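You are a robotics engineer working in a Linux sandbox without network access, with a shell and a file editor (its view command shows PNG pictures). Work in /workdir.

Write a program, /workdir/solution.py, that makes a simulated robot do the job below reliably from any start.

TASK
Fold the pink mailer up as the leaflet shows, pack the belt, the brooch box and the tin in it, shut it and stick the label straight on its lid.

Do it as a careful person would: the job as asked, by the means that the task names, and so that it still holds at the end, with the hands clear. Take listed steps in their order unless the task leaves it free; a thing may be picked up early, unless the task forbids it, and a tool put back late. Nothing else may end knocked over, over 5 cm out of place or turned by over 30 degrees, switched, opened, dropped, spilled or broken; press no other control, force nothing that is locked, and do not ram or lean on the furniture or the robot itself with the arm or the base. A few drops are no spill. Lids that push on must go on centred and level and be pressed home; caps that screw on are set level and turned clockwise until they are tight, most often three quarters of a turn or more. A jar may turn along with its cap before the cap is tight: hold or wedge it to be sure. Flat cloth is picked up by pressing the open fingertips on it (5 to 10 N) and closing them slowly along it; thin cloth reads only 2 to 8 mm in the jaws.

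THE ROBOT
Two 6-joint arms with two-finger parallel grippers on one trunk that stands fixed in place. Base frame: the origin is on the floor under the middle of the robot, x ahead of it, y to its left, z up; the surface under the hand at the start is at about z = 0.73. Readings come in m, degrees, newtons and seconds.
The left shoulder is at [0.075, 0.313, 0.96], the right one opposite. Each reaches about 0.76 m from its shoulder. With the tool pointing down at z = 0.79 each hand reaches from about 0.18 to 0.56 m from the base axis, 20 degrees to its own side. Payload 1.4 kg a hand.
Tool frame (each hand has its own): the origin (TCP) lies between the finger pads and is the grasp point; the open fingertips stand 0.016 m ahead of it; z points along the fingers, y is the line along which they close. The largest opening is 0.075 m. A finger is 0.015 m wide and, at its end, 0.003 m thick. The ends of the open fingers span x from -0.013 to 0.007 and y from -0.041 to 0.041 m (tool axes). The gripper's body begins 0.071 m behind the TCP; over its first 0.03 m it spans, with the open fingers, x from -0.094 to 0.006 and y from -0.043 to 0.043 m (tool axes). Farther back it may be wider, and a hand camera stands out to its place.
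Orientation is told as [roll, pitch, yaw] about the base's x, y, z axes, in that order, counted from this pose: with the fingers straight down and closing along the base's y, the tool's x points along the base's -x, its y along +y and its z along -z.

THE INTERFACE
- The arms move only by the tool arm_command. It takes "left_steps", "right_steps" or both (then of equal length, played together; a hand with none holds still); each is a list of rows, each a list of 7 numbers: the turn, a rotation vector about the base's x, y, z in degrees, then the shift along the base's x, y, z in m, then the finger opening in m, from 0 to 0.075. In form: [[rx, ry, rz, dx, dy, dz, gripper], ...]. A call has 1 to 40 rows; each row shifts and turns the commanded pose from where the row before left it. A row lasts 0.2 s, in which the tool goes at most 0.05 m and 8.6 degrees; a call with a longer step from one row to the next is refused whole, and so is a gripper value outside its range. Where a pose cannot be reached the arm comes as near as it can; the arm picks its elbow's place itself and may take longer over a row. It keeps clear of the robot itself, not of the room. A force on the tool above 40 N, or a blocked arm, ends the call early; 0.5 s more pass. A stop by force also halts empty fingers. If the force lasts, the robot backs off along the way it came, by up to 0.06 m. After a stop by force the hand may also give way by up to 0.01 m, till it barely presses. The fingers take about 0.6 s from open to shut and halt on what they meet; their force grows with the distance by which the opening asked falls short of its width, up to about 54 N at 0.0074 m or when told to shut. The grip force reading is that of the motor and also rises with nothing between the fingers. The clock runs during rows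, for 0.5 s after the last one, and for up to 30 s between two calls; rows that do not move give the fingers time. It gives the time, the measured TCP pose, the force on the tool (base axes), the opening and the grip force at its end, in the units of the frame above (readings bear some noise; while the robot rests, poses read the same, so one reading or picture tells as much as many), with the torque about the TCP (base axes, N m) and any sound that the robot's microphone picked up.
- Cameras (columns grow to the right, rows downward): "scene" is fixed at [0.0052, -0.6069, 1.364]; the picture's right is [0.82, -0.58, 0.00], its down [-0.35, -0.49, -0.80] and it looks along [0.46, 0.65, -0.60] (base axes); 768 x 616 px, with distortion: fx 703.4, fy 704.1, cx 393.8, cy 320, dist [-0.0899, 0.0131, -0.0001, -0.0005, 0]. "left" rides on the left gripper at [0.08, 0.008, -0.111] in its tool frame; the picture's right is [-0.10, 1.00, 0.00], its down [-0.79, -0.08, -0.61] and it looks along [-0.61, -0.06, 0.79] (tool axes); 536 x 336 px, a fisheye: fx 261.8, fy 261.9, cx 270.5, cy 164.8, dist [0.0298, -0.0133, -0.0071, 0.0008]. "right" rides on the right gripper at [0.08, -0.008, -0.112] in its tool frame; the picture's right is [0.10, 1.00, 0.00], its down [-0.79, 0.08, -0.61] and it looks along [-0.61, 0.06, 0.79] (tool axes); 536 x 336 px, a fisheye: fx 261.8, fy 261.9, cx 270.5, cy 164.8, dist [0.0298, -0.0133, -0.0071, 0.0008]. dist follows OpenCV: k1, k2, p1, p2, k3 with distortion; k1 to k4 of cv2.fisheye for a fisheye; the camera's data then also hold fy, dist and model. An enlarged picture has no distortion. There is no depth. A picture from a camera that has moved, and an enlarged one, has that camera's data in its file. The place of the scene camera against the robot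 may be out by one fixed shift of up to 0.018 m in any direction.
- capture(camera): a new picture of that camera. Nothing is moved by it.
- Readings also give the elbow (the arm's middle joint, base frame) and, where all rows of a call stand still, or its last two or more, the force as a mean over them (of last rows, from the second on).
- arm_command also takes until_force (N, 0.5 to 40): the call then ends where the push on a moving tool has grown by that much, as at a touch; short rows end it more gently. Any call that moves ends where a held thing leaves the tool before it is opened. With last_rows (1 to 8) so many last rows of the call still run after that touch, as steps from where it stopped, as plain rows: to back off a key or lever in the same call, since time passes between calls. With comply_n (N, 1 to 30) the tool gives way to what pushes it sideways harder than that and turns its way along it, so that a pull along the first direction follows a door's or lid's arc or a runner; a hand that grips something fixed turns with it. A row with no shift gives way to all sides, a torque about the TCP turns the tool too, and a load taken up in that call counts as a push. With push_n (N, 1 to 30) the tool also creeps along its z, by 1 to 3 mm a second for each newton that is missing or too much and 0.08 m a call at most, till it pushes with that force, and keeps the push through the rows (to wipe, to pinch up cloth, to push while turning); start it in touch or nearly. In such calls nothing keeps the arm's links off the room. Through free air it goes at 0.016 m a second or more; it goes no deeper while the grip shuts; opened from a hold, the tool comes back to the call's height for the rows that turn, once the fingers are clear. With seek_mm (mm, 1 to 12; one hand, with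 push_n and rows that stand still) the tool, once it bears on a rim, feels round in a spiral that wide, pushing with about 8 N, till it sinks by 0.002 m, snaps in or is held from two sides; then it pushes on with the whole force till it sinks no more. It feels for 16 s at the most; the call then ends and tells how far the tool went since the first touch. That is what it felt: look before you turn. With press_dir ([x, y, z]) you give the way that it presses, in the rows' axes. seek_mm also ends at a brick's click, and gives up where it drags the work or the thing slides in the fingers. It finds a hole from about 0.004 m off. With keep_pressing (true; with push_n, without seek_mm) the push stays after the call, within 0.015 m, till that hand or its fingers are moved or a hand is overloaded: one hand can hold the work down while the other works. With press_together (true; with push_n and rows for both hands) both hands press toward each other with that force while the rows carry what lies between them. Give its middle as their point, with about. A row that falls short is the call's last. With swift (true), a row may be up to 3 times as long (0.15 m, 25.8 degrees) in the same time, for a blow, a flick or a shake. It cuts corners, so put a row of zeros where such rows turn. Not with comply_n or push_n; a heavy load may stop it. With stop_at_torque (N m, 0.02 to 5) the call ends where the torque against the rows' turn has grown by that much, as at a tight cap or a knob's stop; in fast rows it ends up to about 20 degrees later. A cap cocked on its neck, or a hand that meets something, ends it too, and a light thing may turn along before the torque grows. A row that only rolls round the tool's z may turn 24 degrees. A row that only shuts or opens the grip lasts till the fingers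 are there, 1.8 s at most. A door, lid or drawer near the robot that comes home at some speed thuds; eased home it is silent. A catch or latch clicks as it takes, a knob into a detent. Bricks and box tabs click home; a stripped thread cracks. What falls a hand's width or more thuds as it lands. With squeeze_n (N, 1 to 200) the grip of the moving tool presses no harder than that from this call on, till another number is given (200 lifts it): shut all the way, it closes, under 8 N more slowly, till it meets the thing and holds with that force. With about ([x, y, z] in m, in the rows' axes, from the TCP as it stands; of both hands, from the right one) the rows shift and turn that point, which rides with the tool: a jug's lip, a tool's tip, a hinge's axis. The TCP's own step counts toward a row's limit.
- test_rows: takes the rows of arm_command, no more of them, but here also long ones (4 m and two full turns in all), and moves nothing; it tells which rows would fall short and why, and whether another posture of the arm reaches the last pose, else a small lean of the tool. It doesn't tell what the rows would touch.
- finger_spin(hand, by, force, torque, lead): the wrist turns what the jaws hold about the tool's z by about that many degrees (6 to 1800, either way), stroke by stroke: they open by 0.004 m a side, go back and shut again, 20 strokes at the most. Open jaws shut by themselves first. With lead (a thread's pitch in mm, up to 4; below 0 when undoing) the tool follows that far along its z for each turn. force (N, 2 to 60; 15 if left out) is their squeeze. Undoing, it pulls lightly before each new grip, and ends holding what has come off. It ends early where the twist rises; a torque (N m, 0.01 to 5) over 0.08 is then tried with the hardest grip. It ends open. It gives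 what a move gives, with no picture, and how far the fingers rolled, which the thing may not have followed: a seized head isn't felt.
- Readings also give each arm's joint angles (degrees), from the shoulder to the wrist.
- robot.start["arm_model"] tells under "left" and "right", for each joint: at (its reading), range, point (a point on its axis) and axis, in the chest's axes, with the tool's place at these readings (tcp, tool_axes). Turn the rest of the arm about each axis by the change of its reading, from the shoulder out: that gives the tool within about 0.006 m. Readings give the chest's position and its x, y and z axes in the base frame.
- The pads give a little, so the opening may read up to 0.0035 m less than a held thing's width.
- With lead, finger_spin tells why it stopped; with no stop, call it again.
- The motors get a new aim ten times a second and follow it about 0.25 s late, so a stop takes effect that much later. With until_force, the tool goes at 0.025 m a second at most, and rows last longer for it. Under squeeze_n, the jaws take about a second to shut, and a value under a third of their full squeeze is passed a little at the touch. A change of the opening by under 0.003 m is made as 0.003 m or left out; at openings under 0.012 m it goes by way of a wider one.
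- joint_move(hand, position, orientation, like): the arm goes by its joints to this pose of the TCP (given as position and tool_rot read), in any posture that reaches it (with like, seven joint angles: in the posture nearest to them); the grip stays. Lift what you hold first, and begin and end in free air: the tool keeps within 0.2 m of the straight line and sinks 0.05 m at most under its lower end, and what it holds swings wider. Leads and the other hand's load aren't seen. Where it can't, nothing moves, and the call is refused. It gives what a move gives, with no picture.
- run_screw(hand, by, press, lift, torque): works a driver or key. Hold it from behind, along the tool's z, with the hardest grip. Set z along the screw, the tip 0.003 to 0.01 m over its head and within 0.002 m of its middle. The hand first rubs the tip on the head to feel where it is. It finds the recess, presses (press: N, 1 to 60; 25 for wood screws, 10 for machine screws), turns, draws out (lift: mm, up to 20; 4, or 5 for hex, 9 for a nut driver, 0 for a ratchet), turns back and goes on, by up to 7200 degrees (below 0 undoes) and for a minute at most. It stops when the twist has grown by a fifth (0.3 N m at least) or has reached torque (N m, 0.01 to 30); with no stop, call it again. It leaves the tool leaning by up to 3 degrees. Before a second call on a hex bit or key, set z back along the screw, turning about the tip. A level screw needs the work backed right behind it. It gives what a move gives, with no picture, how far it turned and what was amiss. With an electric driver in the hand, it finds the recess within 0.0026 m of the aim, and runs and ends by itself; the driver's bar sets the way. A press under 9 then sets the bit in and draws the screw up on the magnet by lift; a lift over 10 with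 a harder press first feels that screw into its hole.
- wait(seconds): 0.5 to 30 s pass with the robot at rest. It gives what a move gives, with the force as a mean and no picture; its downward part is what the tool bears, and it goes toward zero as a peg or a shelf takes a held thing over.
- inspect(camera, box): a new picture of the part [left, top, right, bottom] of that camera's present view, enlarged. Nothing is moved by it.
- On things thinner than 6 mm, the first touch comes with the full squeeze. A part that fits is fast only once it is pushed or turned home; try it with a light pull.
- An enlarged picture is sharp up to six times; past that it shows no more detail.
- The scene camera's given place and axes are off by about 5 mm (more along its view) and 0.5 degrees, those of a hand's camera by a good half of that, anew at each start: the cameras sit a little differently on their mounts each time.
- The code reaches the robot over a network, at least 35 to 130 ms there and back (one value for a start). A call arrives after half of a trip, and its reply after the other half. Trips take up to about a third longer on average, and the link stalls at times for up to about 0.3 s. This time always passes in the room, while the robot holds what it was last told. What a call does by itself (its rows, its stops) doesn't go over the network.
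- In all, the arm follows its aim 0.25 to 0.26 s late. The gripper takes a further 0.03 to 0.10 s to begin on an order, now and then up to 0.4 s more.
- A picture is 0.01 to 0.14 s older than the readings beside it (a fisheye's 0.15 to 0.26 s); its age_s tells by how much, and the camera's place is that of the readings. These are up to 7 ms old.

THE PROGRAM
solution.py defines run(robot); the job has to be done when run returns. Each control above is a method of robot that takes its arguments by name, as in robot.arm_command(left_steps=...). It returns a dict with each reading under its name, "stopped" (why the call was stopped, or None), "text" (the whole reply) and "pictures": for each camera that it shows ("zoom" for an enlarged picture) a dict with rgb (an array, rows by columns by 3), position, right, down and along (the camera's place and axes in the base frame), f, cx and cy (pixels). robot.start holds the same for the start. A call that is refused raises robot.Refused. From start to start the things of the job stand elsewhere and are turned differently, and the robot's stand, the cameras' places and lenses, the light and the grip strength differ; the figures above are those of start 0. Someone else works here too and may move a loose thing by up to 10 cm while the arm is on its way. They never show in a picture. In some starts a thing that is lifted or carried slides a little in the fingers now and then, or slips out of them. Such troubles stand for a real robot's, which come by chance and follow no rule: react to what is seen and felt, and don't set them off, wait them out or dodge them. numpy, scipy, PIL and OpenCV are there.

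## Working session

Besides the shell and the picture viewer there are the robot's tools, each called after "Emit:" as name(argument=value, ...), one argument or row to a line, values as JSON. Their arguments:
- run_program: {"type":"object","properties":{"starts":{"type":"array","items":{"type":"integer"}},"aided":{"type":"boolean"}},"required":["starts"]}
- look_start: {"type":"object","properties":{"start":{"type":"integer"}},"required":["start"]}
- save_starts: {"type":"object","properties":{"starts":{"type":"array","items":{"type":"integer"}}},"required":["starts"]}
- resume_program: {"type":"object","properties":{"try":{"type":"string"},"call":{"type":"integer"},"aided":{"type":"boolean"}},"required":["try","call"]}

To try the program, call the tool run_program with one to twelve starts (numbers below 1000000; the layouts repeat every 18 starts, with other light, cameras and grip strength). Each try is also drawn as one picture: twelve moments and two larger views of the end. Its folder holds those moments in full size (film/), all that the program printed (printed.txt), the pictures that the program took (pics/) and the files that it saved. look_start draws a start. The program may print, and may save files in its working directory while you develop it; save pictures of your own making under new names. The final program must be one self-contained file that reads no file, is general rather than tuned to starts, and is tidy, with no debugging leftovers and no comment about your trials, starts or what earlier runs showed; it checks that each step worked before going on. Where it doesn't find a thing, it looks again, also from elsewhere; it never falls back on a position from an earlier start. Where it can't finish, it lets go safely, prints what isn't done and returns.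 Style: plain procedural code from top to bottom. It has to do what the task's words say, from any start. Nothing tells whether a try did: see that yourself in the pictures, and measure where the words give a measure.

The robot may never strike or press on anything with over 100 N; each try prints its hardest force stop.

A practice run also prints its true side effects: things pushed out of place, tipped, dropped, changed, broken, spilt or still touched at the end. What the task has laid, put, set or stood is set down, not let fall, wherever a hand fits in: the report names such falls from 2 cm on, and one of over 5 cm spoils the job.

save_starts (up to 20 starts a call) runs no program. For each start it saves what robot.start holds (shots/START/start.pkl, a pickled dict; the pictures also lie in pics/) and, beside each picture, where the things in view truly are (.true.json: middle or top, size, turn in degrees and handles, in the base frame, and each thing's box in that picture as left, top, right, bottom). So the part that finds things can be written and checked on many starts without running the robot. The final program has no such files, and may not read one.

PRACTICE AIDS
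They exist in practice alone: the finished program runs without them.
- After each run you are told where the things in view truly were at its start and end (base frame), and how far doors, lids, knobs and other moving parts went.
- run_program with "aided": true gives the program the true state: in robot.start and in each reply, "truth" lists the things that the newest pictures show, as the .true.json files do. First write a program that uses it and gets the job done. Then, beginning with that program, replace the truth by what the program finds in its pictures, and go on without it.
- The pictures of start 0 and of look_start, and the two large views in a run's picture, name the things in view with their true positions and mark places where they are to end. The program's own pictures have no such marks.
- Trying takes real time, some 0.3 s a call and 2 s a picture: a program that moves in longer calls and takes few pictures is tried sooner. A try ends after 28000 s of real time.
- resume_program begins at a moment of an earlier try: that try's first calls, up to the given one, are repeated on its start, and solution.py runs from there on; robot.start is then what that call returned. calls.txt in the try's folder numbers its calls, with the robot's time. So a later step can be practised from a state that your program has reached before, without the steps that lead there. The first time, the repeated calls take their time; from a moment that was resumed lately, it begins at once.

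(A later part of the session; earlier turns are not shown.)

Emit:
run_program(
  starts=[64,66,71,72,75,69,76,77,78,79,80,81],
  aided=true,
)

```text
start 64: the program ran to its end; ended at 1519 s after 1227 calls; force stops 0; side effects: none; picture: runs/095_start64/film.png
truly, at the start (base frame, m): pink mailer middle [0.33, -0.008, 0.731], turned -109.0 degrees; belt middle [0.605, 0.311, 0.744], turned 79.0 degrees; pink mailer inside top [0.334, -0.009, 0.733], turned -109.0 degrees; brooch box middle [0.526, 0.326, 0.744], turned 83.0 degrees; tin middle [0.448, 0.341, 0.744], turned 79.0 degrees; label middle [0.421, -0.247, 0.805], turned -110.0 degrees; label feeder middle [0.464, -0.262, 0.767], turned -110.0 degrees; yellow t-shirt middle [0.585, -0.525, 0.736], its own corners (two of the hem, then the upper outer ends) [[0.419, -0.649, 0.732], [0.751, -0.649, 0.732], [0.654, -0.546, 0.735], [0.516, -0.541, 0.735]], the middle of its top edge [0.585, -0.625, 0.736], 51% lying open; pink mailer right inner wall middle [0.268, -0.183, 0.731], turned to 0.0 degrees (shut 90.0, open 0.0); pink mailer right lid wing middle [0.455, -0.157, 0.731], turned to 0.0 degrees (shut 90.0, open 0.0); pink mailer right wall top middle [0.279, -0.152, 0.731], turned to 0.0 degrees (shut 90.0, open 0.0); pink mailer right back ear middle [0.372, -0.138, 0.731], turned to 0.0 degrees (shut 90.0, open 0.0); pink mailer right outer wall middle [0.29, -0.12, 0.731], turned to -0.0 degrees (shut 90.0, open 0.0); order tray middle [0.526, 0.326, 0.736], turned 79.0 degrees
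truly, at the end (base frame, m): pink mailer middle [0.403, 0.121, 0.731], turned -84.0 degrees; belt middle [0.605, 0.311, 0.744], turned 79.0 degrees; pink mailer inside top [0.407, 0.122, 0.733], turned -84.0 degrees; brooch box middle [0.526, 0.326, 0.744], turned 83.0 degrees; tin middle [0.448, 0.341, 0.744], turned 79.0 degrees; label middle [0.248, -0.16, 0.73], turned -129.0 degrees; pink mailer left lid wing middle [0.449, 0.226, 0.845], turned to -0.6 degrees (shut 90.0, open 0.0); pink mailer left wall top middle [0.394, 0.206, 0.793], turned to 87.6 degrees (shut 90.0, open 0.0); pink mailer left front ear middle [0.363, 0.203, 0.761], turned to 89.5 degrees (shut 90.0, open 0.0); pink mailer left outer wall middle [0.394, 0.21, 0.762], turned to 89.5 degrees (shut 90.0, open 0.0); pink mailer left inner wall middle [0.395, 0.202, 0.763], turned to 91.7 degrees (shut 90.0, open 0.0); pink mailer tuck flap middle [0.46, 0.127, 0.924], turned to 0.5 degrees (shut 90.0, open 0.0); pink mailer lid middle [0.459, 0.127, 0.845], turned to -0.2 degrees (shut 90.0, open 0.0); pink mailer front wall middle [0.349, 0.116, 0.762], turned to 88.2 degrees (shut 90.0, open 0.0); label feeder middle [0.464, -0.262, 0.767], turned -110.0 degrees; order tray middle [0.526, 0.326, 0.736], turned 79.0 degrees
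truly, parts that move: pink mailer right inner wall turns from 90 (shut) to 0 (open) degrees: 0 at the start, 0 to 8.1 on the way, 0.9 at the end; pink mailer right lid wing turns from 90 (shut) to 0 (open) degrees: 0 at the start, 0 to 1.2 on the way, 0.3 at the end; pink mailer right wall top turns from 90 (shut) to 0 (open) degrees: 0 at the start, -0.8 to 9 on the way, 0.8 at the end; pink mailer right back ear turns from 90 (shut) to 0 (open) degrees: 0 at the start, -13.1 to 157 on the way, 88.1 at the end; pink mailer right outer wall turns from 90 (shut) to 0 (open) degrees: -0 at the start, -0.3 to 35.4 on the way, 22.2 at the end; pink mailer left inner wall turns from 90 (shut) to 0 (open) degrees: 0 at the start, 0 to 109.2 on the way, 91.7 at the end; pink mailer left front ear turns from 90 (shut) to 0 (open) degrees: -0 at the start, -8.1 to 161.7 on the way, 89.5 at the end; pink mailer left wall top turns from 90 (shut) to 0 (open) degrees: 0 at the start, -0.2 to 89.9 on the way, 87.6 at the end
Trouble: the right side's tabs did not click
Trouble: the arms cannot make a move: right hand would fall short: row 21 (row 21: the arm would meet the other arm; short by 0.009 m and 0.0 degrees; no clear posture reaches the last pose from here; it does with the tool turned by [7.0, -12.0, 6.0] degrees about the base axes)
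Trouble: the right side's tabs did not click
Trouble: the right side's tabs did not click
Trouble: the arms cannot make a move: right hand would fall short: row 3 (row 3: joint 4 at its end (1 is at the shoulder); short by 0.014 m and 0.0 degrees; another posture of the arm reaches the last pose)
FAILED do_right_side Failed('it did not work in several tries')

start 66: the program ran to its end; ended at 2188 s after 1831 calls; force stops 0; side effects: none; picture: runs/095_start66/film.png
truly, at the start (base frame, m): pink mailer middle [0.312, -0.157, 0.731], turned -88.0 degrees; belt middle [0.277, 0.217, 0.744], turned -90.0 degrees; pink mailer inside top [0.316, -0.157, 0.733], turned -88.0 degrees; brooch box middle [0.357, 0.217, 0.744], turned -86.0 degrees; tin middle [0.437, 0.218, 0.744], turned -90.0 degrees; label middle [0.313, -0.47, 0.805], turned -100.0 degrees; pink mailer right outer wall middle [0.317, -0.276, 0.731], turned to -0.0 degrees (shut 90.0, open 0.0); pink mailer right back ear middle [0.4, -0.262, 0.731], turned to 0.0 degrees (shut 90.0, open 0.0); pink mailer right wall top middle [0.318, -0.31, 0.731], turned to 0.0 degrees (shut 90.0, open 0.0); pink mailer back wall middle [0.396, -0.153, 0.731], turned to -0.0 degrees (shut 90.0, open 0.0); pink mailer right front ear middle [0.233, -0.269, 0.731], turned to -0.0 degrees (shut 90.0, open 0.0); pink mailer front wall middle [0.228, -0.161, 0.731], turned to 0.0 degrees (shut 90.0, open 0.0); pink mailer right inner wall middle [0.32, -0.343, 0.731], turned to 0.0 degrees (shut 90.0, open 0.0); pink mailer right lid wing middle [0.484, -0.249, 0.731], turned to 0.0 degrees (shut 90.0, open 0.0); pink mailer lid middle [0.479, -0.15, 0.731], turned to -0.0 degrees (shut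 90.0, open 0.0); pink mailer left outer wall middle [0.307, -0.038, 0.731], turned to -0.0 degrees (shut 90.0, open 0.0)
truly, at the end (base frame, m): label middle [0.382, -0.057, 0.792], turned -87.0 degrees; label feeder middle [0.357, -0.478, 0.767], turned -100.0 degrees; order tray middle [0.357, 0.217, 0.736], turned -90.0 degrees; pink mailer right wall top middle [0.382, -0.122, 0.793], turned to 89.9 degrees (shut 90.0, open 0.0); pink mailer right outer wall middle [0.382, -0.125, 0.762], turned to 89.5 degrees (shut 90.0, open 0.0); pink mailer right inner wall middle [0.382, -0.118, 0.763], turned to 89.5 degrees (shut 90.0, open 0.0); pink mailer left wall top middle [0.372, 0.048, 0.793], turned to 87.4 degrees (shut 90.0, open 0.0); pink mailer left outer wall middle [0.371, 0.052, 0.762], turned to 89.5 degrees (shut 90.0, open 0.0); pink mailer left inner wall middle [0.372, 0.045, 0.763], turned to 91.9 degrees (shut 90.0, open 0.0); pink mailer left lid wing middle [0.373, 0.039, 0.768], turned to 92.2 degrees (shut 90.0, open 0.0); pink mailer front wall middle [0.323, -0.04, 0.762], turned to 89.3 degrees (shut 90.0, open 0.0); pink mailer tuck flap middle [0.326, -0.04, 0.761], turned to 88.1 degrees (shut 90.0, open 0.0); pink mailer lid middle [0.377, -0.037, 0.79], turned to 91.4 degrees (shut 90.0, open 0.0); pink mailer back wall middle [0.43, -0.033, 0.762], turned to 91.1 degrees (shut 90.0, open 0.0)
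truly, parts that move: pink mailer right outer wall turns from 90 (shut) to 0 (open) degrees: -0 at the start, -0.1 to 90.4 on the way, 89.5 at the end; pink mailer right back ear turns from 90 (shut) to 0 (open) degrees: 0 at the start, -11 to 147.5 on the way, 89.5 at the end; pink mailer right wall top turns from 90 (shut) to 0 (open) degrees: 0 at the start, -0.4 to 98.2 on the way, 89.9 at the end; pink mailer back wall turns from 90 (shut) to 0 (open) degrees: -0 at the start, -0 to 141.5 on the way, 91.1 at the end; pink mailer right front ear turns from 90 (shut) to 0 (open) degrees: -0 at the start, -16.9 to 160.4 on the way, 89.5 at the end; pink mailer front wall turns from 90 (shut) to 0 (open) degrees: 0 at the start, -0.2 to 142.5 on the way, 89.3 at the end; pink mailer right inner wall turns from 90 (shut) to 0 (open) degrees: 0 at the start, 0 to 105.2 on the way, 89.5 at the end; pink mailer right lid wing turns from 90 (shut) to 0 (open) degrees: 0 at the start, -0.1 to 164.9 on the way, 93.3 at the end

start 71: the program ran to its end; ended at 2115 s after 1919 calls; force stops 0; side effects: none; picture: runs/095_start71/film.png
truly, at the start (base frame, m): pink mailer middle [0.442, -0.047, 0.731], turned -81.0 degrees; belt middle [0.737, 0.32, 0.744], turned 81.0 degrees; pink mailer inside top [0.446, -0.047, 0.733], turned -81.0 degrees; brooch box middle [0.658, 0.333, 0.744], turned 85.0 degrees; tin middle [0.579, 0.346, 0.744], turned 81.0 degrees; label middle [0.542, -0.24, 0.805], turned -121.0 degrees; pink mailer right inner wall middle [0.47, -0.232, 0.731], turned to 0.0 degrees (shut 90.0, open 0.0); label feeder middle [0.58, -0.263, 0.767], turned -121.0 degrees; pink mailer right wall top middle [0.465, -0.199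, 0.731], turned to 0.0 degrees (shut 90.0, open 0.0); pink mailer right front ear middle [0.376, -0.167, 0.731], turned to -0.0 degrees (shut 90.0, open 0.0); pink mailer right outer wall middle [0.46, -0.165, 0.731], turned to -0.0 degrees (shut 90.0, open 0.0); yellow t-shirt middle [0.685, -0.525, 0.736], its own corners (two of the hem, then the upper outer ends) [[0.519, -0.649, 0.732], [0.851, -0.649, 0.732], [0.754, -0.546, 0.735], [0.616, -0.541, 0.735]], the middle of its top edge [0.685, -0.625, 0.736], 51% lying open; pink mailer right back ear middle [0.541, -0.143, 0.731], turned to 0.0 degrees (shut 90.0, open 0.0)
truly, at the end (base frame, m): pink mailer middle [0.512, 0.079, 0.731], turned -84.0 degrees; belt middle [0.737, 0.32, 0.744], turned 81.0 degrees; pink mailer inside top [0.516, 0.079, 0.733], turned -84.0 degrees; brooch box middle [0.658, 0.333, 0.744], turned 85.0 degrees; tin middle [0.579, 0.346, 0.744], turned 81.0 degrees; label middle [0.542, -0.24, 0.805], turned -121.0 degrees; pink mailer left wall top middle [0.502, 0.163, 0.792], turned to 91.9 degrees (shut 90.0, open 0.0); pink mailer left lid wing middle [0.553, 0.183, 0.845], turned to -0.6 degrees (shut 90.0, open 0.0); pink mailer left outer wall middle [0.502, 0.167, 0.762], turned to 89.6 degrees (shut 90.0, open 0.0); pink mailer left inner wall middle [0.503, 0.16, 0.762], turned to 87.4 degrees (shut 90.0, open 0.0); label feeder middle [0.58, -0.263, 0.767], turned -121.0 degrees; pink mailer front wall middle [0.459, 0.073, 0.762], turned to 91.0 degrees (shut 90.0, open 0.0); pink mailer tuck flap middle [0.564, 0.084, 0.924], turned to -0.3 degrees (shut 90.0, open 0.0); pink mailer lid middle [0.564, 0.084, 0.845], turned to -0.8 degrees (shut 90.0, open 0.0);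 pink mailer right inner wall middle [0.533, -0.106, 0.732], turned to 0.1 degrees (shut 90.0, open 0.0)
truly, parts that move: pink mailer right inner wall turns from 90 (shut) to 0 (open) degrees: 0 at the start, 0 to 1.1 on the way, 0.1 at the end; pink mailer right wall top turns from 90 (shut) to 0 (open) degrees: 0 at the start, -0.4 to 4.7 on the way, 0.3 at the end; pink mailer right front ear turns from 90 (shut) to 0 (open) degrees: -0 at the start, -10.3 to 160.9 on the way, 90.1 at the end; pink mailer right outer wall turns from 90 (shut) to 0 (open) degrees: -0 at the start, -0.1 to 11.4 on the way, 0.4 at the end; pink mailer right back ear turns from 90 (shut) to 0 (open) degrees: 0 at the start, -10.1 to 151.4 on the way, 85.7 at the end; pink mailer left inner wall turns from 90 (shut) to 0 (open) degrees: 0 at the start, 0 to 109.9 on the way, 87.4 at the end; pink mailer left wall top turns from 90 (shut) to 0 (open) degrees: 0 at the start, 0 to 93.9 on the way, 91.9 at the end; pink mailer left front ear turns from 90 (shut) to 0 (open) degrees: -0 at the start, -10.3 to 160.4 on the way, 89.5 at the end
Trouble: the left side's tabs did not click
Trouble: the right hand did not get hold of the card
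Trouble: something is in the right hand's way
Trouble: the left side's tabs did not click
Trouble: something is in the right hand's way
FAILED do_left_side Failed('it did not work in several tries')

start 72: the program ran to its end; ended at 2006 s after 1738 calls; force stops 0; side effects: none; picture: runs/095_start72/film.png
truly, at the start (base frame, m): pink mailer middle [0.393, -0.079, 0.731], turned -114.0 degrees; belt middle [0.543, 0.235, 0.744], turned 26.0 degrees; pink mailer inside top [0.397, -0.081, 0.733], turned -114.0 degrees; brooch box middle [0.507, 0.307, 0.744], turned 30.0 degrees; tin middle [0.472, 0.378, 0.744], turned 26.0 degrees; label middle [0.451, -0.351, 0.805], turned -120.0 degrees; pink mailer front wall middle [0.317, -0.045, 0.731], turned to 0.0 degrees (shut 90.0, open 0.0); pink mailer right front ear middle [0.273, -0.144, 0.731], turned to -0.0 degrees (shut 90.0, open 0.0); pink mailer right outer wall middle [0.345, -0.188, 0.731], turned to -0.0 degrees (shut 90.0, open 0.0); pink mailer right wall top middle [0.331, -0.219, 0.731], turned to 0.0 degrees (shut 90.0, open 0.0); pink mailer back wall middle [0.471, -0.114, 0.731], turned to -0.0 degrees (shut 90.0, open 0.0); pink mailer right inner wall middle [0.318, -0.249, 0.731], turned to 0.0 degrees (shut 90.0, open 0.0); pink mailer right back ear middle [0.425, -0.212, 0.731], turned to 0.0 degrees (shut 90.0, open 0.0); pink mailer left front ear middle [0.362, 0.054, 0.731], turned to -0.0 degrees (shut 90.0, open 0.0); pink mailer left outer wall middle [0.442, 0.03, 0.731], turned to -0.0 degrees (shut 90.0, open 0.0); pink mailer left wall top middle [0.456, 0.06, 0.731], turned to 0.0 degrees (shut 90.0, open 0.0)
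truly, at the end (base frame, m): label middle [0.357, -0.019, 0.792], turned -92.0 degrees; label feeder middle [0.49, -0.373, 0.767], turned -120.0 degrees; pink mailer right wall top middle [0.353, -0.077, 0.792], turned to 90.6 degrees (shut 90.0, open 0.0); pink mailer left wall top middle [0.358, 0.093, 0.793], turned to 87.2 degrees (shut 90.0, open 0.0); order tray middle [0.507, 0.307, 0.736], turned 26.0 degrees; pink mailer right outer wall middle [0.353, -0.081, 0.762], turned to 89.5 degrees (shut 90.0, open 0.0); pink mailer right inner wall middle [0.353, -0.073, 0.762], turned to 88.7 degrees (shut 90.0, open 0.0); pink mailer left outer wall middle [0.358, 0.097, 0.762], turned to 89.5 degrees (shut 90.0, open 0.0); pink mailer right lid wing middle [0.355, -0.068, 0.768], turned to 92.4 degrees (shut 90.0, open 0.0); pink mailer left inner wall middle [0.357, 0.089, 0.763], turned to 92.1 degrees (shut 90.0, open 0.0); pink mailer left lid wing middle [0.358, 0.085, 0.768], turned to 91.1 degrees (shut 90.0, open 0.0); pink mailer lid middle [0.356, 0.008, 0.79], turned to 91.5 degrees (shut 90.0, open 0.0); pink mailer front wall middle [0.301, 0.009, 0.762], turned to 89.4 degrees (shut 90.0, open 0.0); yellow t-shirt middle [0.585, -0.575, 0.736], its own corners (two of the hem, then the upper outer ends) [[0.419, -0.699, 0.732], [0.751, -0.699, 0.732], [0.654, -0.596, 0.735], [0.516, -0.591, 0.735]], the middle of its top edge [0.585, -0.675, 0.736], 51% lying open
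truly, parts that move: pink mailer front wall turns from 90 (shut) to 0 (open) degrees: 0 at the start, 0 to 138.1 on the way, 89.4 at the end; pink mailer right front ear turns from 90 (shut) to 0 (open) degrees: -0 at the start, -6.6 to 159.6 on the way, 89.5 at the end; pink mailer right outer wall turns from 90 (shut) to 0 (open) degrees: -0 at the start, -0 to 90.4 on the way, 89.5 at the end; pink mailer right wall top turns from 90 (shut) to 0 (open) degrees: 0 at the start, -0.3 to 98.3 on the way, 90.6 at the end; pink mailer back wall turns from 90 (shut) to 0 (open) degrees: -0 at the start, -0 to 141.7 on the way, 91 at the end; pink mailer right inner wall turns from 90 (shut) to 0 (open) degrees: 0 at the start, 0 to 108.4 on the way, 88.7 at the end; pink mailer right back ear turns from 90 (shut) to 0 (open) degrees: 0 at the start, -11.4 to 157.7 on the way, 89.5 at the end; pink mailer left front ear turns from 90 (shut) to 0 (open) degrees: -0 at the start, -6.6 to 164.7 on the way, 89.5 at the end

start 75: the program ran to its end; ended at 2165 s after 1876 calls; force stops 0; side effects: none; picture: runs/095_start75/film.png
truly, at the start (base frame, m): pink mailer middle [0.342, -0.03, 0.731], turned -108.0 degrees; belt middle [0.349, 0.296, 0.744], turned -5.0 degrees; pink mailer inside top [0.346, -0.031, 0.733], turned -108.0 degrees; brooch box middle [0.355, 0.376, 0.744], turned -1.0 degrees; tin middle [0.362, 0.456, 0.744], turned -5.0 degrees; label middle [0.427, -0.259, 0.805], turned -116.0 degrees; pink mailer front wall middle [0.262, -0.004, 0.731], turned to 0.0 degrees (shut 90.0, open 0.0); pink mailer right front ear middle [0.229, -0.107, 0.731], turned to -0.0 degrees (shut 90.0, open 0.0); pink mailer left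 inner wall middle [0.401, 0.147, 0.731], turned to 0.0 degrees (shut 90.0, open 0.0); pink mailer right outer wall middle [0.305, -0.143, 0.731], turned to -0.0 degrees (shut 90.0, open 0.0); pink mailer left front ear middle [0.298, 0.099, 0.731], turned to -0.0 degrees (shut 90.0, open 0.0); pink mailer left wall top middle [0.39, 0.115, 0.731], turned to 0.0 degrees (shut 90.0, open 0.0); order tray middle [0.355, 0.376, 0.736], turned -5.0 degrees; pink mailer right wall top middle [0.294, -0.175, 0.731], turned to 0.0 degrees (shut 90.0, open 0.0); pink mailer left outer wall middle [0.38, 0.083, 0.731], turned to -0.0 degrees (shut 90.0, open 0.0); pink mailer back wall middle [0.423, -0.057, 0.731], turned to -0.0 degrees (shut 90.0, open 0.0)
truly, at the end (base frame, m): pink mailer middle [0.392, -0.006, 0.731], turned -95.0 degrees; label middle [0.386, -0.032, 0.792], turned -95.0 degrees; order tray middle [0.356, 0.376, 0.736], turned -5.0 degrees; label feeder middle [0.467, -0.278, 0.767], turned -116.0 degrees; pink mailer right wall top middle [0.385, -0.091, 0.793], turned to 88.9 degrees (shut 90.0, open 0.0); pink mailer left wall top middle [0.399, 0.079, 0.793], turned to 87.9 degrees (shut 90.0, open 0.0); pink mailer left front ear middle [0.369, 0.081, 0.761], turned to 89.5 degrees (shut 90.0, open 0.0); pink mailer right outer wall middle [0.385, -0.094, 0.762], turned to 89.5 degrees (shut 90.0, open 0.0); pink mailer left outer wall middle [0.4, 0.082, 0.762], turned to 89.5 degrees (shut 90.0, open 0.0); pink mailer right inner wall middle [0.386, -0.087, 0.763], turned to 90.5 degrees (shut 90.0, open 0.0); pink mailer right lid wing middle [0.387, -0.082, 0.768], turned to 91.8 degrees (shut 90.0, open 0.0); pink mailer left inner wall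 middle [0.399, 0.075, 0.763], turned to 91.4 degrees (shut 90.0, open 0.0); pink mailer left lid wing middle [0.4, 0.069, 0.768], turned to 92.7 degrees (shut 90.0, open 0.0); yellow t-shirt middle [0.585, -0.525, 0.736], its own corners (two of the hem, then the upper outer ends) [[0.419, -0.649, 0.732], [0.751, -0.649, 0.732], [0.654, -0.546, 0.735], [0.516, -0.541, 0.735]], the middle of its top edge [0.585, -0.625, 0.736], 51% lying open; pink mailer front wall middle [0.338, -0.002, 0.762], turned to 89.3 degrees (shut 90.0, open 0.0); pink mailer tuck flap middle [0.341, -0.002, 0.761], turned to 88.2 degrees (shut 90.0, open 0.0)
truly, parts that move: pink mailer front wall turns from 90 (shut) to 0 (open) degrees: 0 at the start, 0 to 136.3 on the way, 89.3 at the end; pink mailer right front ear turns from 90 (shut) to 0 (open) degrees: -0 at the start, -3.3 to 160.9 on the way, 89.5 at the end; pink mailer left inner wall turns from 90 (shut) to 0 (open) degrees: 0 at the start, 0 to 110.3 on the way, 91.4 at the end; pink mailer right outer wall turns from 90 (shut) to 0 (open) degrees: -0 at the start, -2.9 to 90.4 on the way, 89.5 at the end; pink mailer left front ear turns from 90 (shut) to 0 (open) degrees: -0 at the start, -3.3 to 153.9 on the way, 89.5 at the end; pink mailer left wall top turns from 90 (shut) to 0 (open) degrees: 0 at the start, -0.2 to 89.6 on the way, 87.9 at the end; pink mailer right wall top turns from 90 (shut) to 0 (open) degrees: 0 at the start, -0.6 to 98.9 on the way, 88.9 at the end; pink mailer left outer wall turns from 90 (shut) to 0 (open) degrees: -0 at the start, -0.1 to 90.5 on the way, 89.5 at the end
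Trouble: the tin is not where it was

start 69: the program ran to its end; ended at 1929 s after 1716 calls; force stops 0; side effects: none; picture: runs/095_start69/film.png
truly, at the start (base frame, m): pink mailer middle [0.377, -0.116, 0.731], turned -81.0 degrees; belt middle [0.529, 0.12, 0.744], turned -4.0 degrees; pink mailer inside top [0.381, -0.115, 0.733], turned -81.0 degrees; brooch box middle [0.535, 0.2, 0.744], turned 0.0 degrees; tin middle [0.54, 0.279, 0.744], turned -4.0 degrees; label middle [0.462, -0.37, 0.805], turned -107.0 degrees; pink mailer right front ear middle [0.313, -0.237, 0.731], turned to -0.0 degrees (shut 90.0, open 0.0); pink mailer right outer wall middle [0.397, -0.233, 0.731], turned to -0.0 degrees (shut 90.0, open 0.0); pink mailer front wall middle [0.294, -0.129, 0.731], turned to 0.0 degrees (shut 90.0, open 0.0); pink mailer right wall top middle [0.402, -0.267, 0.731], turned to 0.0 degrees (shut 90.0, open 0.0); pink mailer right inner wall middle [0.408, -0.299, 0.731], turned to 0.0 degrees (shut 90.0, open 0.0); pink mailer right back ear middle [0.477, -0.209, 0.731], turned to 0.0 degrees (shut 90.0, open 0.0); pink mailer back wall middle [0.461, -0.102, 0.731], turned to -0.0 degrees (shut 90.0, open 0.0); pink mailer left front ear middle [0.278, -0.022, 0.731], turned to -0.0 degrees (shut 90.0, open 0.0); pink mailer left outer wall middle [0.358, 0.002, 0.731], turned to -0.0 degrees (shut 90.0, open 0.0); pink mailer right lid wing middle [0.559, -0.186, 0.731], turned to 0.0 degrees (shut 90.0, open 0.0)
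truly, at the end (base frame, m): label middle [0.374, -0.049, 0.792], turned -90.0 degrees; label feeder middle [0.505, -0.383, 0.767], turned -108.0 degrees; pink mailer right wall top middle [0.376, -0.114, 0.793], turned to 89.3 degrees (shut 90.0, open 0.0); pink mailer right outer wall middle [0.376, -0.117, 0.762], turned to 89.5 degrees (shut 90.0, open 0.0); pink mailer right inner wall middle [0.375, -0.11, 0.763], turned to 90.0 degrees (shut 90.0, open 0.0); pink mailer right lid wing middle [0.376, -0.106, 0.768], turned to 89.8 degrees (shut 90.0, open 0.0); pink mailer left wall top middle [0.375, 0.056, 0.793], turned to 87.1 degrees (shut 90.0, open 0.0); pink mailer left outer wall middle [0.375, 0.06, 0.762], turned to 89.5 degrees (shut 90.0, open 0.0); pink mailer left inner wall middle [0.375, 0.053, 0.763], turned to 92.2 degrees (shut 90.0, open 0.0); pink mailer lid middle [0.375, -0.029, 0.79], turned to 91.3 degrees (shut 90.0, open 0.0); pink mailer left lid wing middle [0.376, 0.049, 0.768], turned to 89.0 degrees (shut 90.0, open 0.0); pink mailer front wall middle [0.321, -0.029, 0.762], turned to 89.2 degrees (shut 90.0, open 0.0); pink mailer tuck flap middle [0.324, -0.029, 0.761], turned to 88.2 degrees (shut 90.0, open 0.0); order tray middle [0.535, 0.2, 0.736], turned -4.0 degrees; pink mailer back wall middle [0.428, -0.029, 0.762], turned to 91.2 degrees (shut 90.0, open 0.0)
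truly, parts that move: pink mailer right front ear turns from 90 (shut) to 0 (open) degrees: -0 at the start, -11 to 161.3 on the way, 89.5 at the end; pink mailer right outer wall turns from 90 (shut) to 0 (open) degrees: -0 at the start, -0.1 to 90.4 on the way, 89.5 at the end; pink mailer front wall turns from 90 (shut) to 0 (open) degrees: 0 at the start, 0 to 140.2 on the way, 89.2 at the end; pink mailer right wall top turns from 90 (shut) to 0 (open) degrees: 0 at the start, -0.5 to 98.2 on the way, 89.3 at the end; pink mailer right inner wall turns from 90 (shut) to 0 (open) degrees: 0 at the start, 0 to 109.2 on the way, 90 at the end; pink mailer right back ear turns from 90 (shut) to 0 (open) degrees: 0 at the start, -10.6 to 152.5 on the way, 89.5 at the end; pink mailer back wall turns from 90 (shut) to 0 (open) degrees: -0 at the start, -0 to 141.3 on the way, 91.2 at the end; pink mailer left front ear turns from 90 (shut) to 0 (open) degrees: -0 at the start, -11 to 155.7 on the way, 89.5 at the end

start 76: the program ran to its end; ended at 2145 s after 1920 calls; force stops 0; side effects: none; picture: runs/095_start76/film.png
truly, at the start (base frame, m): pink mailer middle [0.344, -0.044, 0.731], turned -98.0 degrees; belt middle [0.441, 0.3, 0.744], turned -43.0 degrees; pink mailer inside top [0.348, -0.044, 0.733], turned -98.0 degrees; brooch box middle [0.495, 0.359, 0.744], turned -39.0 degrees; tin middle [0.55, 0.417, 0.744], turned -43.0 degrees; label middle [0.395, -0.343, 0.805], turned -86.0 degrees; pink mailer front wall middle [0.261, -0.033, 0.731], turned to 0.0 degrees (shut 90.0, open 0.0); pink mailer left inner wall middle [0.369, 0.141, 0.731], turned to 0.0 degrees (shut 90.0, open 0.0); pink mailer left wall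 top middle [0.365, 0.108, 0.731], turned to 0.0 degrees (shut 90.0, open 0.0); pink mailer left front ear middle [0.277, 0.075, 0.731], turned to -0.0 degrees (shut 90.0, open 0.0); pink mailer right front ear middle [0.247, -0.14, 0.731], turned to -0.0 degrees (shut 90.0, open 0.0); pink mailer left outer wall middle [0.36, 0.074, 0.731], turned to -0.0 degrees (shut 90.0, open 0.0); pink mailer right outer wall middle [0.328, -0.162, 0.731], turned to -0.0 degrees (shut 90.0, open 0.0); pink mailer back wall middle [0.428, -0.055, 0.731], turned to -0.0 degrees (shut 90.0, open 0.0); pink mailer right wall top middle [0.324, -0.195, 0.731], turned to 0.0 degrees (shut 90.0, open 0.0); pink mailer left back ear middle [0.441, 0.053, 0.731], turned to 0.0 degrees (shut 90.0, open 0.0)
truly, at the end (base frame, m): pink mailer middle [0.339, 0.003, 0.731], turned -80.0 degrees; label middle [0.341, -0.02, 0.792], turned -80.0 degrees; label feeder middle [0.44, -0.34, 0.767], turned -86.0 degrees; order tray middle [0.495, 0.359, 0.736], turned -43.0 degrees; pink mailer left wall top middle [0.323, 0.087, 0.793], turned to 87.1 degrees (shut 90.0, open 0.0); pink mailer left outer wall middle [0.323, 0.09, 0.762], turned to 89.6 degrees (shut 90.0, open 0.0); pink mailer right wall top middle [0.354, -0.08, 0.793], turned to 90.2 degrees (shut 90.0, open 0.0); pink mailer left inner wall middle [0.324, 0.083, 0.763], turned to 92.3 degrees (shut 90.0, open 0.0); pink mailer right front ear middle [0.324, -0.086, 0.761], turned to 89.5 degrees (shut 90.0, open 0.0); pink mailer left lid wing middle [0.326, 0.079, 0.768], turned to 89.9 degrees (shut 90.0, open 0.0); pink mailer right outer wall middle [0.355, -0.084, 0.762], turned to 89.5 degrees (shut 90.0, open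 0.0); pink mailer right inner wall middle [0.354, -0.077, 0.763], turned to 89.1 degrees (shut 90.0, open 0.0); pink mailer right lid wing middle [0.354, -0.073, 0.768], turned to 89.0 degrees (shut 90.0, open 0.0); pink mailer lid middle [0.339, 0.003, 0.79], turned to 91.4 degrees (shut 90.0, open 0.0); pink mailer front wall middle [0.285, -0.006, 0.762], turned to 89.3 degrees (shut 90.0, open 0.0); pink mailer tuck flap middle [0.288, -0.006, 0.761], turned to 88.2 degrees (shut 90.0, open 0.0)
truly, parts that move: pink mailer front wall turns from 90 (shut) to 0 (open) degrees: 0 at the start, -0.1 to 136.2 on the way, 89.3 at the end; pink mailer left inner wall turns from 90 (shut) to 0 (open) degrees: 0 at the start, 0 to 110.8 on the way, 92.3 at the end; pink mailer left wall top turns from 90 (shut) to 0 (open) degrees: 0 at the start, -0.3 to 88.9 on the way, 87.1 at the end; pink mailer left front ear turns from 90 (shut) to 0 (open) degrees: -0 at the start, -3.2 to 160.5 on the way, 89.5 at the end; pink mailer right front ear turns from 90 (shut) to 0 (open) degrees: -0 at the start, -3.2 to 160.8 on the way, 89.5 at the end; pink mailer left outer wall turns from 90 (shut) to 0 (open) degrees: -0 at the start, -0.1 to 91.1 on the way, 89.6 at the end; pink mailer right outer wall turns from 90 (shut) to 0 (open) degrees: -0 at the start, -0.7 to 90.4 on the way, 89.5 at the end; pink mailer back wall turns from 90 (shut) to 0 (open) degrees: -0 at the start, -0 to 142 on the way, 91.2 at the end

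start 77: the program ran to its end; ended at 2078 s after 1771 calls; force stops 1, the hardest at 40 N; side effects: none; picture: runs/095_start77/film.png
truly, at the start (base frame, m): pink mailer middle [0.41, -0.113, 0.731], turned -86.0 degrees; belt middle [0.373, 0.278, 0.744], turned -96.0 degrees; pink mailer inside top [0.414, -0.113, 0.733], turned -86.0 degrees; brooch box middle [0.452, 0.27, 0.744], turned -92.0 degrees; tin middle [0.532, 0.262, 0.744], turned -96.0 degrees; label middle [0.438, -0.447, 0.805], turned -64.0 degrees; pink mailer front wall middle [0.326, -0.119, 0.731], turned to 0.0 degrees (shut 90.0, open 0.0); pink mailer left front ear middle [0.32, -0.011, 0.731], turned to -0.0 degrees (shut 90.0, open 0.0); pink mailer right front ear middle [0.335, -0.227, 0.731], turned to -0.0 degrees (shut 90.0, open 0.0); pink mailer left outer wall middle [0.402, 0.005, 0.731], turned to -0.0 degrees (shut 90.0, open 0.0); pink mailer right outer wall middle [0.418, -0.232, 0.731], turned to -0.0 degrees (shut 90.0, open 0.0); pink mailer left wall top middle [0.4, 0.039, 0.731], turned to 0.0 degrees (shut 90.0, open 0.0); pink mailer back wall middle [0.495, -0.107, 0.731], turned to -0.0 degrees (shut 90.0, open 0.0); pink mailer right wall top middle [0.421, -0.266, 0.731], turned to 0.0 degrees (shut 90.0, open 0.0); pink mailer left inner wall middle [0.397, 0.072, 0.731], turned to 0.0 degrees (shut 90.0, open 0.0); pink mailer left back ear middle [0.486, 0.001, 0.731], turned to 0.0 degrees (shut 90.0, open 0.0)
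truly, at the end (base frame, m): pink mailer middle [0.376, 0.014, 0.731], turned -81.0 degrees; label middle [0.384, -0.008, 0.792], turned -80.0 degrees; label feeder middle [0.479, -0.427, 0.767], turned -64.0 degrees; order tray middle [0.452, 0.27, 0.736], turned -96.0 degrees; pink mailer left wall top middle [0.362, 0.098, 0.793], turned to 88.2 degrees (shut 90.0, open 0.0); pink mailer left outer wall middle [0.362, 0.102, 0.762], turned to 89.5 degrees (shut 90.0, open 0.0); pink mailer left inner wall middle [0.363, 0.094, 0.763], turned to 91.2 degrees (shut 90.0, open 0.0); pink mailer left lid wing middle [0.364, 0.09, 0.768], turned to 89.9 degrees (shut 90.0, open 0.0); pink mailer right wall top middle [0.389, -0.07, 0.792], turned to 90.5 degrees (shut 90.0, open 0.0); pink mailer right outer wall middle [0.39, -0.073, 0.762], turned to 89.5 degrees (shut 90.0, open 0.0); pink mailer right inner wall middle [0.389, -0.066, 0.762], turned to 88.8 degrees (shut 90.0, open 0.0); pink mailer right lid wing middle [0.389, -0.061, 0.768], turned to 91.3 degrees (shut 90.0, open 0.0); pink mailer lid middle [0.376, 0.014, 0.79], turned to 91.4 degrees (shut 90.0, open 0.0); pink mailer front wall middle [0.322, 0.005, 0.762], turned to 89.3 degrees (shut 90.0, open 0.0); pink mailer tuck flap middle [0.325, 0.006, 0.761], turned to 88.2 degrees (shut 90.0, open 0.0); pink mailer back wall middle [0.428, 0.023, 0.762], turned to 91.1 degrees (shut 90.0, open 0.0)
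truly, parts that move: pink mailer front wall turns from 90 (shut) to 0 (open) degrees: 0 at the start, 0 to 138.6 on the way, 89.3 at the end; pink mailer left front ear turns from 90 (shut) to 0 (open) degrees: -0 at the start, -7.6 to 158.5 on the way, 89.5 at the end; pink mailer right front ear turns from 90 (shut) to 0 (open) degrees: -0 at the start, -7.6 to 161.1 on the way, 89.5 at the end; pink mailer left outer wall turns from 90 (shut) to 0 (open) degrees: -0 at the start, -0.3 to 90.5 on the way, 89.5 at the end; pink mailer right outer wall turns from 90 (shut) to 0 (open) degrees: -0 at the start, -0.2 to 90.4 on the way, 89.5 at the end; pink mailer left wall top turns from 90 (shut) to 0 (open) degrees: 0 at the start, -0.2 to 89.8 on the way, 88.2 at the end; pink mailer back wall turns from 90 (shut) to 0 (open) degrees: -0 at the start, -0 to 140.6 on the way, 91.1 at the end; pink mailer right wall top turns from 90 (shut) to 0 (open) degrees: 0 at the start, -0.3 to 98.2 on the way, 90.5 at the end

start 78: the program ran to its end; ended at 2080 s after 1704 calls; force stops 1, the hardest at 40 N; side effects: none; picture: runs/095_start78/film.png
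truly, at the start (base frame, m): pink mailer middle [0.333, -0.042, 0.731], turned -52.0 degrees; belt middle [0.44, 0.28, 0.744], turned -64.0 degrees; pink mailer inside top [0.336, -0.04, 0.733], turned -52.0 degrees; brooch box middle [0.512, 0.315, 0.744], turned -60.0 degrees; tin middle [0.584, 0.35, 0.744], turned -64.0 degrees; label middle [0.377, -0.314, 0.805], turned -119.0 degrees; pink mailer front wall middle [0.266, -0.094, 0.731], turned to 0.0 degrees (shut 90.0, open 0.0); pink mailer left front ear middle [0.201, -0.007, 0.731], turned to -0.0 degrees (shut 90.0, open 0.0); pink mailer left outer wall middle [0.26, 0.052, 0.731], turned to -0.0 degrees (shut 90.0, open 0.0); pink mailer right front ear middle [0.334, -0.179, 0.731], turned to -0.0 degrees (shut 90.0, open 0.0); pink mailer left wall top middle [0.239, 0.079, 0.731], turned to 0.0 degrees (shut 90.0, open 0.0); pink mailer back wall middle [0.4, 0.01, 0.731], turned to -0.0 degrees (shut 90.0, open 0.0); pink mailer right outer wall middle [0.406, -0.136, 0.731], turned to -0.0 degrees (shut 90.0, open 0.0); pink mailer left back ear middle [0.332, 0.095, 0.731], turned to 0.0 degrees (shut 90.0, open 0.0); pink mailer left inner wall middle [0.219, 0.105, 0.731], turned to 0.0 degrees (shut 90.0, open 0.0); pink mailer right wall top middle [0.426, -0.163, 0.731], turned to 0.0 degrees (shut 90.0, open 0.0)
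truly, at the end (base frame, m): label middle [0.35, -0.021, 0.792], turned -91.0 degrees; label feeder middle [0.416, -0.336, 0.767], turned -119.0 degrees; pink mailer right wall top middle [0.35, -0.086, 0.793], turned to 90.4 degrees (shut 90.0, open 0.0); pink mailer left wall top middle [0.355, 0.085, 0.793], turned to 87.5 degrees (shut 90.0, open 0.0); pink mailer right front ear middle [0.319, -0.085, 0.761], turned to 89.5 degrees (shut 90.0, open 0.0); order tray middle [0.512, 0.315, 0.736], turned -64.0 degrees; pink mailer right outer wall middle [0.349, -0.089, 0.762], turned to 89.5 degrees (shut 90.0, open 0.0); pink mailer right inner wall middle [0.35, -0.082, 0.762], turned to 88.9 degrees (shut 90.0, open 0.0); pink mailer right lid wing middle [0.351, -0.076, 0.768], turned to 93.8 degrees (shut 90.0, open 0.0); pink mailer left outer wall middle [0.355, 0.088, 0.762], turned to 89.5 degrees (shut 90.0, open 0.0); pink mailer left inner wall middle [0.355, 0.081, 0.763], turned to 91.8 degrees (shut 90.0, open 0.0); pink mailer left lid wing middle [0.355, 0.076, 0.768], turned to 90.9 degrees (shut 90.0, open 0.0); yellow t-shirt middle [0.535, -0.525, 0.736], its own corners (two of the hem, then the upper outer ends) [[0.369, -0.649, 0.732], [0.701, -0.649, 0.732], [0.604, -0.546, 0.735], [0.466, -0.541, 0.735]], the middle of its top edge [0.535, -0.625, 0.736], 51% lying open; pink mailer lid middle [0.353, 0.0, 0.79], turned to 91.4 degrees (shut 90.0, open 0.0); pink mailer front wall middle [0.298, 0.001, 0.762], turned to 89.3 degrees (shut 90.0, open 0.0); pink mailer tuck flap middle [0.301, 0.001, 0.761], turned to 88.2 degrees (shut 90.0, open 0.0)
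truly, parts that move: pink mailer front wall turns from 90 (shut) to 0 (open) degrees: 0 at the start, 0 to 141.8 on the way, 89.3 at the end; pink mailer left front ear turns from 90 (shut) to 0 (open) degrees: -0 at the start, -14.3 to 161.5 on the way, 89.5 at the end; pink mailer left outer wall turns from 90 (shut) to 0 (open) degrees: -0 at the start, -0 to 90.5 on the way, 89.5 at the end; pink mailer right front ear turns from 90 (shut) to 0 (open) degrees: -0 at the start, -14.3 to 159.1 on the way, 89.5 at the end; pink mailer left wall top turns from 90 (shut) to 0 (open) degrees: 0 at the start, 0 to 93.7 on the way, 87.5 at the end; pink mailer back wall turns from 90 (shut) to 0 (open) degrees: -0 at the start, -0 to 142.3 on the way, 91.1 at the end; pink mailer right outer wall turns from 90 (shut) to 0 (open) degrees: -0 at the start, -0.3 to 90.4 on the way, 89.5 at the end; pink mailer left back ear turns from 90 (shut) to 0 (open) degrees: 0 at the start, -12.7 to 152.2 on the way, 89.5 at the end

start 79: the program ran to its end; ended at 1944 s after 1781 calls; force stops 0; side effects: none; picture: runs/095_start79/film.png
truly, at the start (base frame, m): pink mailer middle [0.461, -0.117, 0.731], turned -95.0 degrees; belt middle [0.618, 0.167, 0.744], turned -1.0 degrees; pink mailer inside top [0.465, -0.118, 0.733], turned -95.0 degrees; brooch box middle [0.619, 0.247, 0.744], turned 3.0 degrees; tin middle [0.62, 0.327, 0.744], turned -1.0 degrees; label middle [0.489, -0.442, 0.805], turned -93.0 degrees; label feeder middle [0.534, -0.445, 0.767], turned -93.0 degrees; pink mailer right inner wall middle [0.445, -0.303, 0.731], turned to 0.0 degrees (shut 90.0, open 0.0); pink mailer right front ear middle [0.369, -0.219,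 0.731], turned to -0.0 degrees (shut 90.0, open 0.0); pink mailer right wall top middle [0.448, -0.27, 0.731], turned to 0.0 degrees (shut 90.0, open 0.0); pink mailer right outer wall middle [0.451, -0.236, 0.731], turned to -0.0 degrees (shut 90.0, open 0.0); pink mailer right back ear middle [0.535, -0.233, 0.731], turned to 0.0 degrees (shut 90.0, open 0.0); pink mailer front wall middle [0.377, -0.11, 0.731], turned to 0.0 degrees (shut 90.0, open 0.0)
truly, at the end (base frame, m): label middle [0.404, -0.044, 0.792], turned -90.0 degrees; label feeder middle [0.534, -0.445, 0.767], turned -93.0 degrees; pink mailer right wall top middle [0.399, -0.102, 0.793], turned to 90.2 degrees (shut 90.0, open 0.0); pink mailer right front ear middle [0.369, -0.102, 0.761], turned to 89.5 degrees (shut 90.0, open 0.0); pink mailer right outer wall middle [0.399, -0.106, 0.762], turned to 89.5 degrees (shut 90.0, open 0.0); pink mailer right inner wall middle [0.4, -0.098, 0.763], turned to 89.1 degrees (shut 90.0, open 0.0); pink mailer right lid wing middle [0.401, -0.093, 0.768], turned to 92.5 degrees (shut 90.0, open 0.0); pink mailer left wall top middle [0.401, 0.068, 0.793], turned to 88.9 degrees (shut 90.0, open 0.0); pink mailer left outer wall middle [0.401, 0.071, 0.762], turned to 89.5 degrees (shut 90.0, open 0.0); pink mailer left inner wall middle [0.401, 0.064, 0.763], turned to 90.5 degrees (shut 90.0, open 0.0); pink mailer left lid wing middle [0.402, 0.06, 0.768], turned to 91.0 degrees (shut 90.0, open 0.0); pink mailer front wall middle [0.346, -0.017, 0.762], turned to 89.4 degrees (shut 90.0, open 0.0); pink mailer tuck flap middle [0.349, -0.017, 0.761], turned to 88.1 degrees (shut 90.0, open 0.0); pink mailer lid middle [0.401, -0.017, 0.79],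 turned to 91.4 degrees (shut 90.0, open 0.0)
truly, parts that move: pink mailer right inner wall turns from 90 (shut) to 0 (open) degrees: 0 at the start, 0 to 109.8 on the way, 89.1 at the end; pink mailer right front ear turns from 90 (shut) to 0 (open) degrees: -0 at the start, -9.8 to 160.9 on the way, 89.5 at the end; pink mailer right wall top turns from 90 (shut) to 0 (open) degrees: 0 at the start, -0.2 to 98.5 on the way, 90.2 at the end; pink mailer right outer wall turns from 90 (shut) to 0 (open) degrees: -0 at the start, -1 to 90.4 on the way, 89.5 at the end; pink mailer right back ear turns from 90 (shut) to 0 (open) degrees: 0 at the start, -11.7 to 157.5 on the way, 89.5 at the end; pink mailer front wall turns from 90 (shut) to 0 (open) degrees: 0 at the start, 0 to 139.6 on the way, 89.4 at the end; pink mailer left inner wall turns from 90 (shut) to 0 (open) degrees: 0 at the start, 0 to 105.7 on the way, 90.5 at the end; pink mailer left front ear turns from 90 (shut) to 0 (open) degrees: -0 at the start, -9.8 to 159.6 on the way, 89.5 at the end

start 80: the program ran to its end; ended at 2013 s after 1755 calls; force stops 0; side effects: none; picture: runs/095_start80/film.png
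truly, at the start (base frame, m): pink mailer middle [0.501, -0.044, 0.731], turned -52.0 degrees; belt middle [0.577, 0.314, 0.744], turned 40.0 degrees; pink mailer inside top [0.504, -0.042, 0.733], turned -52.0 degrees; brooch box middle [0.525, 0.375, 0.744], turned 44.0 degrees; tin middle [0.473, 0.436, 0.744], turned 40.0 degrees; label middle [0.479, -0.348, 0.805], turned -80.0 degrees; label feeder middle [0.523, -0.34, 0.767], turned -80.0 degrees; pink mailer right front ear middle [0.501, -0.181, 0.731], turned to -0.0 degrees (shut 90.0, open 0.0); pink mailer front wall middle [0.434, -0.096, 0.731], turned to 0.0 degrees (shut 90.0, open 0.0); order tray middle [0.525, 0.375, 0.736], turned 40.0 degrees
truly, at the end (base frame, m): label middle [0.407, -0.056, 0.792], turned -93.0 degrees; label feeder middle [0.523, -0.34, 0.767], turned -80.0 degrees; pink mailer right wall top middle [0.403, -0.112, 0.793], turned to 90.2 degrees (shut 90.0, open 0.0); pink mailer right outer wall middle [0.403, -0.115, 0.762], turned to 89.5 degrees (shut 90.0, open 0.0); pink mailer right inner wall middle [0.403, -0.108, 0.763], turned to 89.2 degrees (shut 90.0, open 0.0); order tray middle [0.525, 0.375, 0.736], turned 40.0 degrees; pink mailer left wall top middle [0.409, 0.058, 0.793], turned to 87.5 degrees (shut 90.0, open 0.0); pink mailer left outer wall middle [0.41, 0.062, 0.762], turned to 89.5 degrees (shut 90.0, open 0.0); pink mailer front wall middle [0.352, -0.025, 0.762], turned to 89.3 degrees (shut 90.0, open 0.0); pink mailer tuck flap middle [0.355, -0.025, 0.761], turned to 88.2 degrees (shut 90.0, open 0.0); pink mailer lid middle [0.407, -0.027, 0.79], turned to 91.4 degrees (shut 90.0, open 0.0); pink mailer left inner wall middle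 [0.409, 0.055, 0.763], turned to 91.8 degrees (shut 90.0, open 0.0); pink mailer left lid wing middle [0.41, 0.049, 0.768], turned to 94.1 degrees (shut 90.0, open 0.0)
truly, parts that move: pink mailer right front ear turns from 90 (shut) to 0 (open) degrees: -0 at the start, -9.8 to 160.7 on the way, 89.5 at the end; pink mailer front wall turns from 90 (shut) to 0 (open) degrees: 0 at the start, 0 to 139.6 on the way, 89.3 at the end; pink mailer left inner wall turns from 90 (shut) to 0 (open) degrees: 0 at the start, 0 to 108.8 on the way, 91.8 at the end; pink mailer left wall top turns from 90 (shut) to 0 (open) degrees: 0 at the start, -0.1 to 89.8 on the way, 87.5 at the end; pink mailer left outer wall turns from 90 (shut) to 0 (open) degrees: -0 at the start, -0 to 90.8 on the way, 89.5 at the end; pink mailer left back ear turns from 90 (shut) to 0 (open) degrees: 0 at the start, -10.7 to 156.5 on the way, 89.5 at the end; pink mailer left front ear turns from 90 (shut) to 0 (open) degrees: -0 at the start, -9.8 to 161.2 on the way, 89.5 at the end; pink mailer right outer wall turns from 90 (shut) to 0 (open) degrees: -0 at the start, -0 to 90.4 on the way, 89.5 at the end

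start 81: the program ran to its end; ended at 2170 s after 1808 calls; force stops 0; side effects: none; picture: runs/095_start81/film.png
truly, at the start (base frame, m): pink mailer middle [0.297, -0.024, 0.731], turned -96.0 degrees; belt middle [0.456, 0.426, 0.744], turned 131.0 degrees; pink mailer inside top [0.301, -0.025, 0.733], turned -96.0 degrees; brooch box middle [0.396, 0.373, 0.744], turned 135.0 degrees; tin middle [0.336, 0.32, 0.744], turned 131.0 degrees; label middle [0.39, -0.288, 0.805], turned -75.0 degrees; pink mailer front wall middle [0.213, -0.015, 0.731], turned to 0.0 degrees (shut 90.0, open 0.0); order tray middle [0.396, 0.373, 0.736], turned 131.0 degrees; pink mailer back wall middle [0.381, -0.034, 0.731], turned to -0.0 degrees (shut 90.0, open 0.0); pink mailer right outer wall middle [0.284, -0.143, 0.731], turned to -0.0 degrees (shut 90.0, open 0.0); pink mailer right front ear middle [0.202, -0.123, 0.731], turned to -0.0 degrees (shut 90.0, open 0.0); pink mailer left outer wall middle [0.31, 0.094, 0.731], turned to -0.0 degrees (shut 90.0, open 0.0); pink mailer left front ear middle [0.226, 0.093, 0.731], turned to -0.0 degrees (shut 90.0, open 0.0); pink mailer right back ear middle [0.368, -0.141, 0.731], turned to 0.0 degrees (shut 90.0, open 0.0); pink mailer right wall top middle [0.28, -0.176, 0.731], turned to 0.0 degrees (shut 90.0, open 0.0); pink mailer left back ear middle [0.391, 0.075, 0.731], turned to 0.0 degrees (shut 90.0, open 0.0)
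truly, at the end (base frame, m): label middle [0.395, -0.024, 0.792], turned -79.0 degrees; order tray middle [0.396, 0.373, 0.736], turned 131.0 degrees; label feeder middle [0.433, -0.276, 0.767], turned -75.0 degrees; pink mailer left wall top middle [0.376, 0.081, 0.793], turned to 87.6 degrees (shut 90.0, open 0.0); pink mailer left outer wall middle [0.375, 0.084, 0.762], turned to 89.5 degrees (shut 90.0, open 0.0); pink mailer right wall top middle [0.406, -0.087, 0.793], turned to 88.8 degrees (shut 90.0, open 0.0); pink mailer left inner wall middle [0.376, 0.077, 0.763], turned to 91.8 degrees (shut 90.0, open 0.0); pink mailer right outer wall middle [0.407, -0.09, 0.762], turned to 89.5 degrees (shut 90.0, open 0.0); yellow t-shirt middle [0.535, -0.525, 0.736], its own corners (two of the hem, then the upper outer ends) [[0.369, -0.649, 0.732], [0.701, -0.649, 0.732], [0.604, -0.546, 0.735], [0.466, -0.541, 0.735]], the middle of its top edge [0.535, -0.625, 0.736], 51% lying open; pink mailer right inner wall middle [0.405, -0.083, 0.763], turned to 90.5 degrees (shut 90.0, open 0.0); pink mailer right lid wing middle [0.405, -0.078, 0.768], turned to 91.5 degrees (shut 90.0, open 0.0); pink mailer front wall middle [0.337, -0.013, 0.762], turned to 89.3 degrees (shut 90.0, open 0.0); pink mailer lid middle [0.391, -0.003, 0.79], turned to 91.4 degrees (shut 90.0, open 0.0)
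truly, parts that move: pink mailer front wall turns from 90 (shut) to 0 (open) degrees: 0 at the start, -0.3 to 140.9 on the way, 89.3 at the end; pink mailer back wall turns from 90 (shut) to 0 (open) degrees: -0 at the start, -0.1 to 141.7 on the way, 91.1 at the end; pink mailer right outer wall turns from 90 (shut) to 0 (open) degrees: -0 at the start, -0.6 to 90.4 on the way, 89.5 at the end; pink mailer right front ear turns from 90 (shut) to 0 (open) degrees: -0 at the start, -12.5 to 161.5 on the way, 89.5 at the end; pink mailer left outer wall turns from 90 (shut) to 0 (open) degrees: -0 at the start, -0 to 90.8 on the way, 89.5 at the end; pink mailer left front ear turns from 90 (shut) to 0 (open) degrees: -0 at the start, -12.5 to 165.1 on the way, 89.5 at the end; pink mailer right back ear turns from 90 (shut) to 0 (open) degrees: 0 at the start, -11.5 to 156.4 on the way, 89.5 at the end; pink mailer right wall top turns from 90 (shut) to 0 (open) degrees: 0 at the start, -0.2 to 98.4 on the way, 88.8 at the end
```

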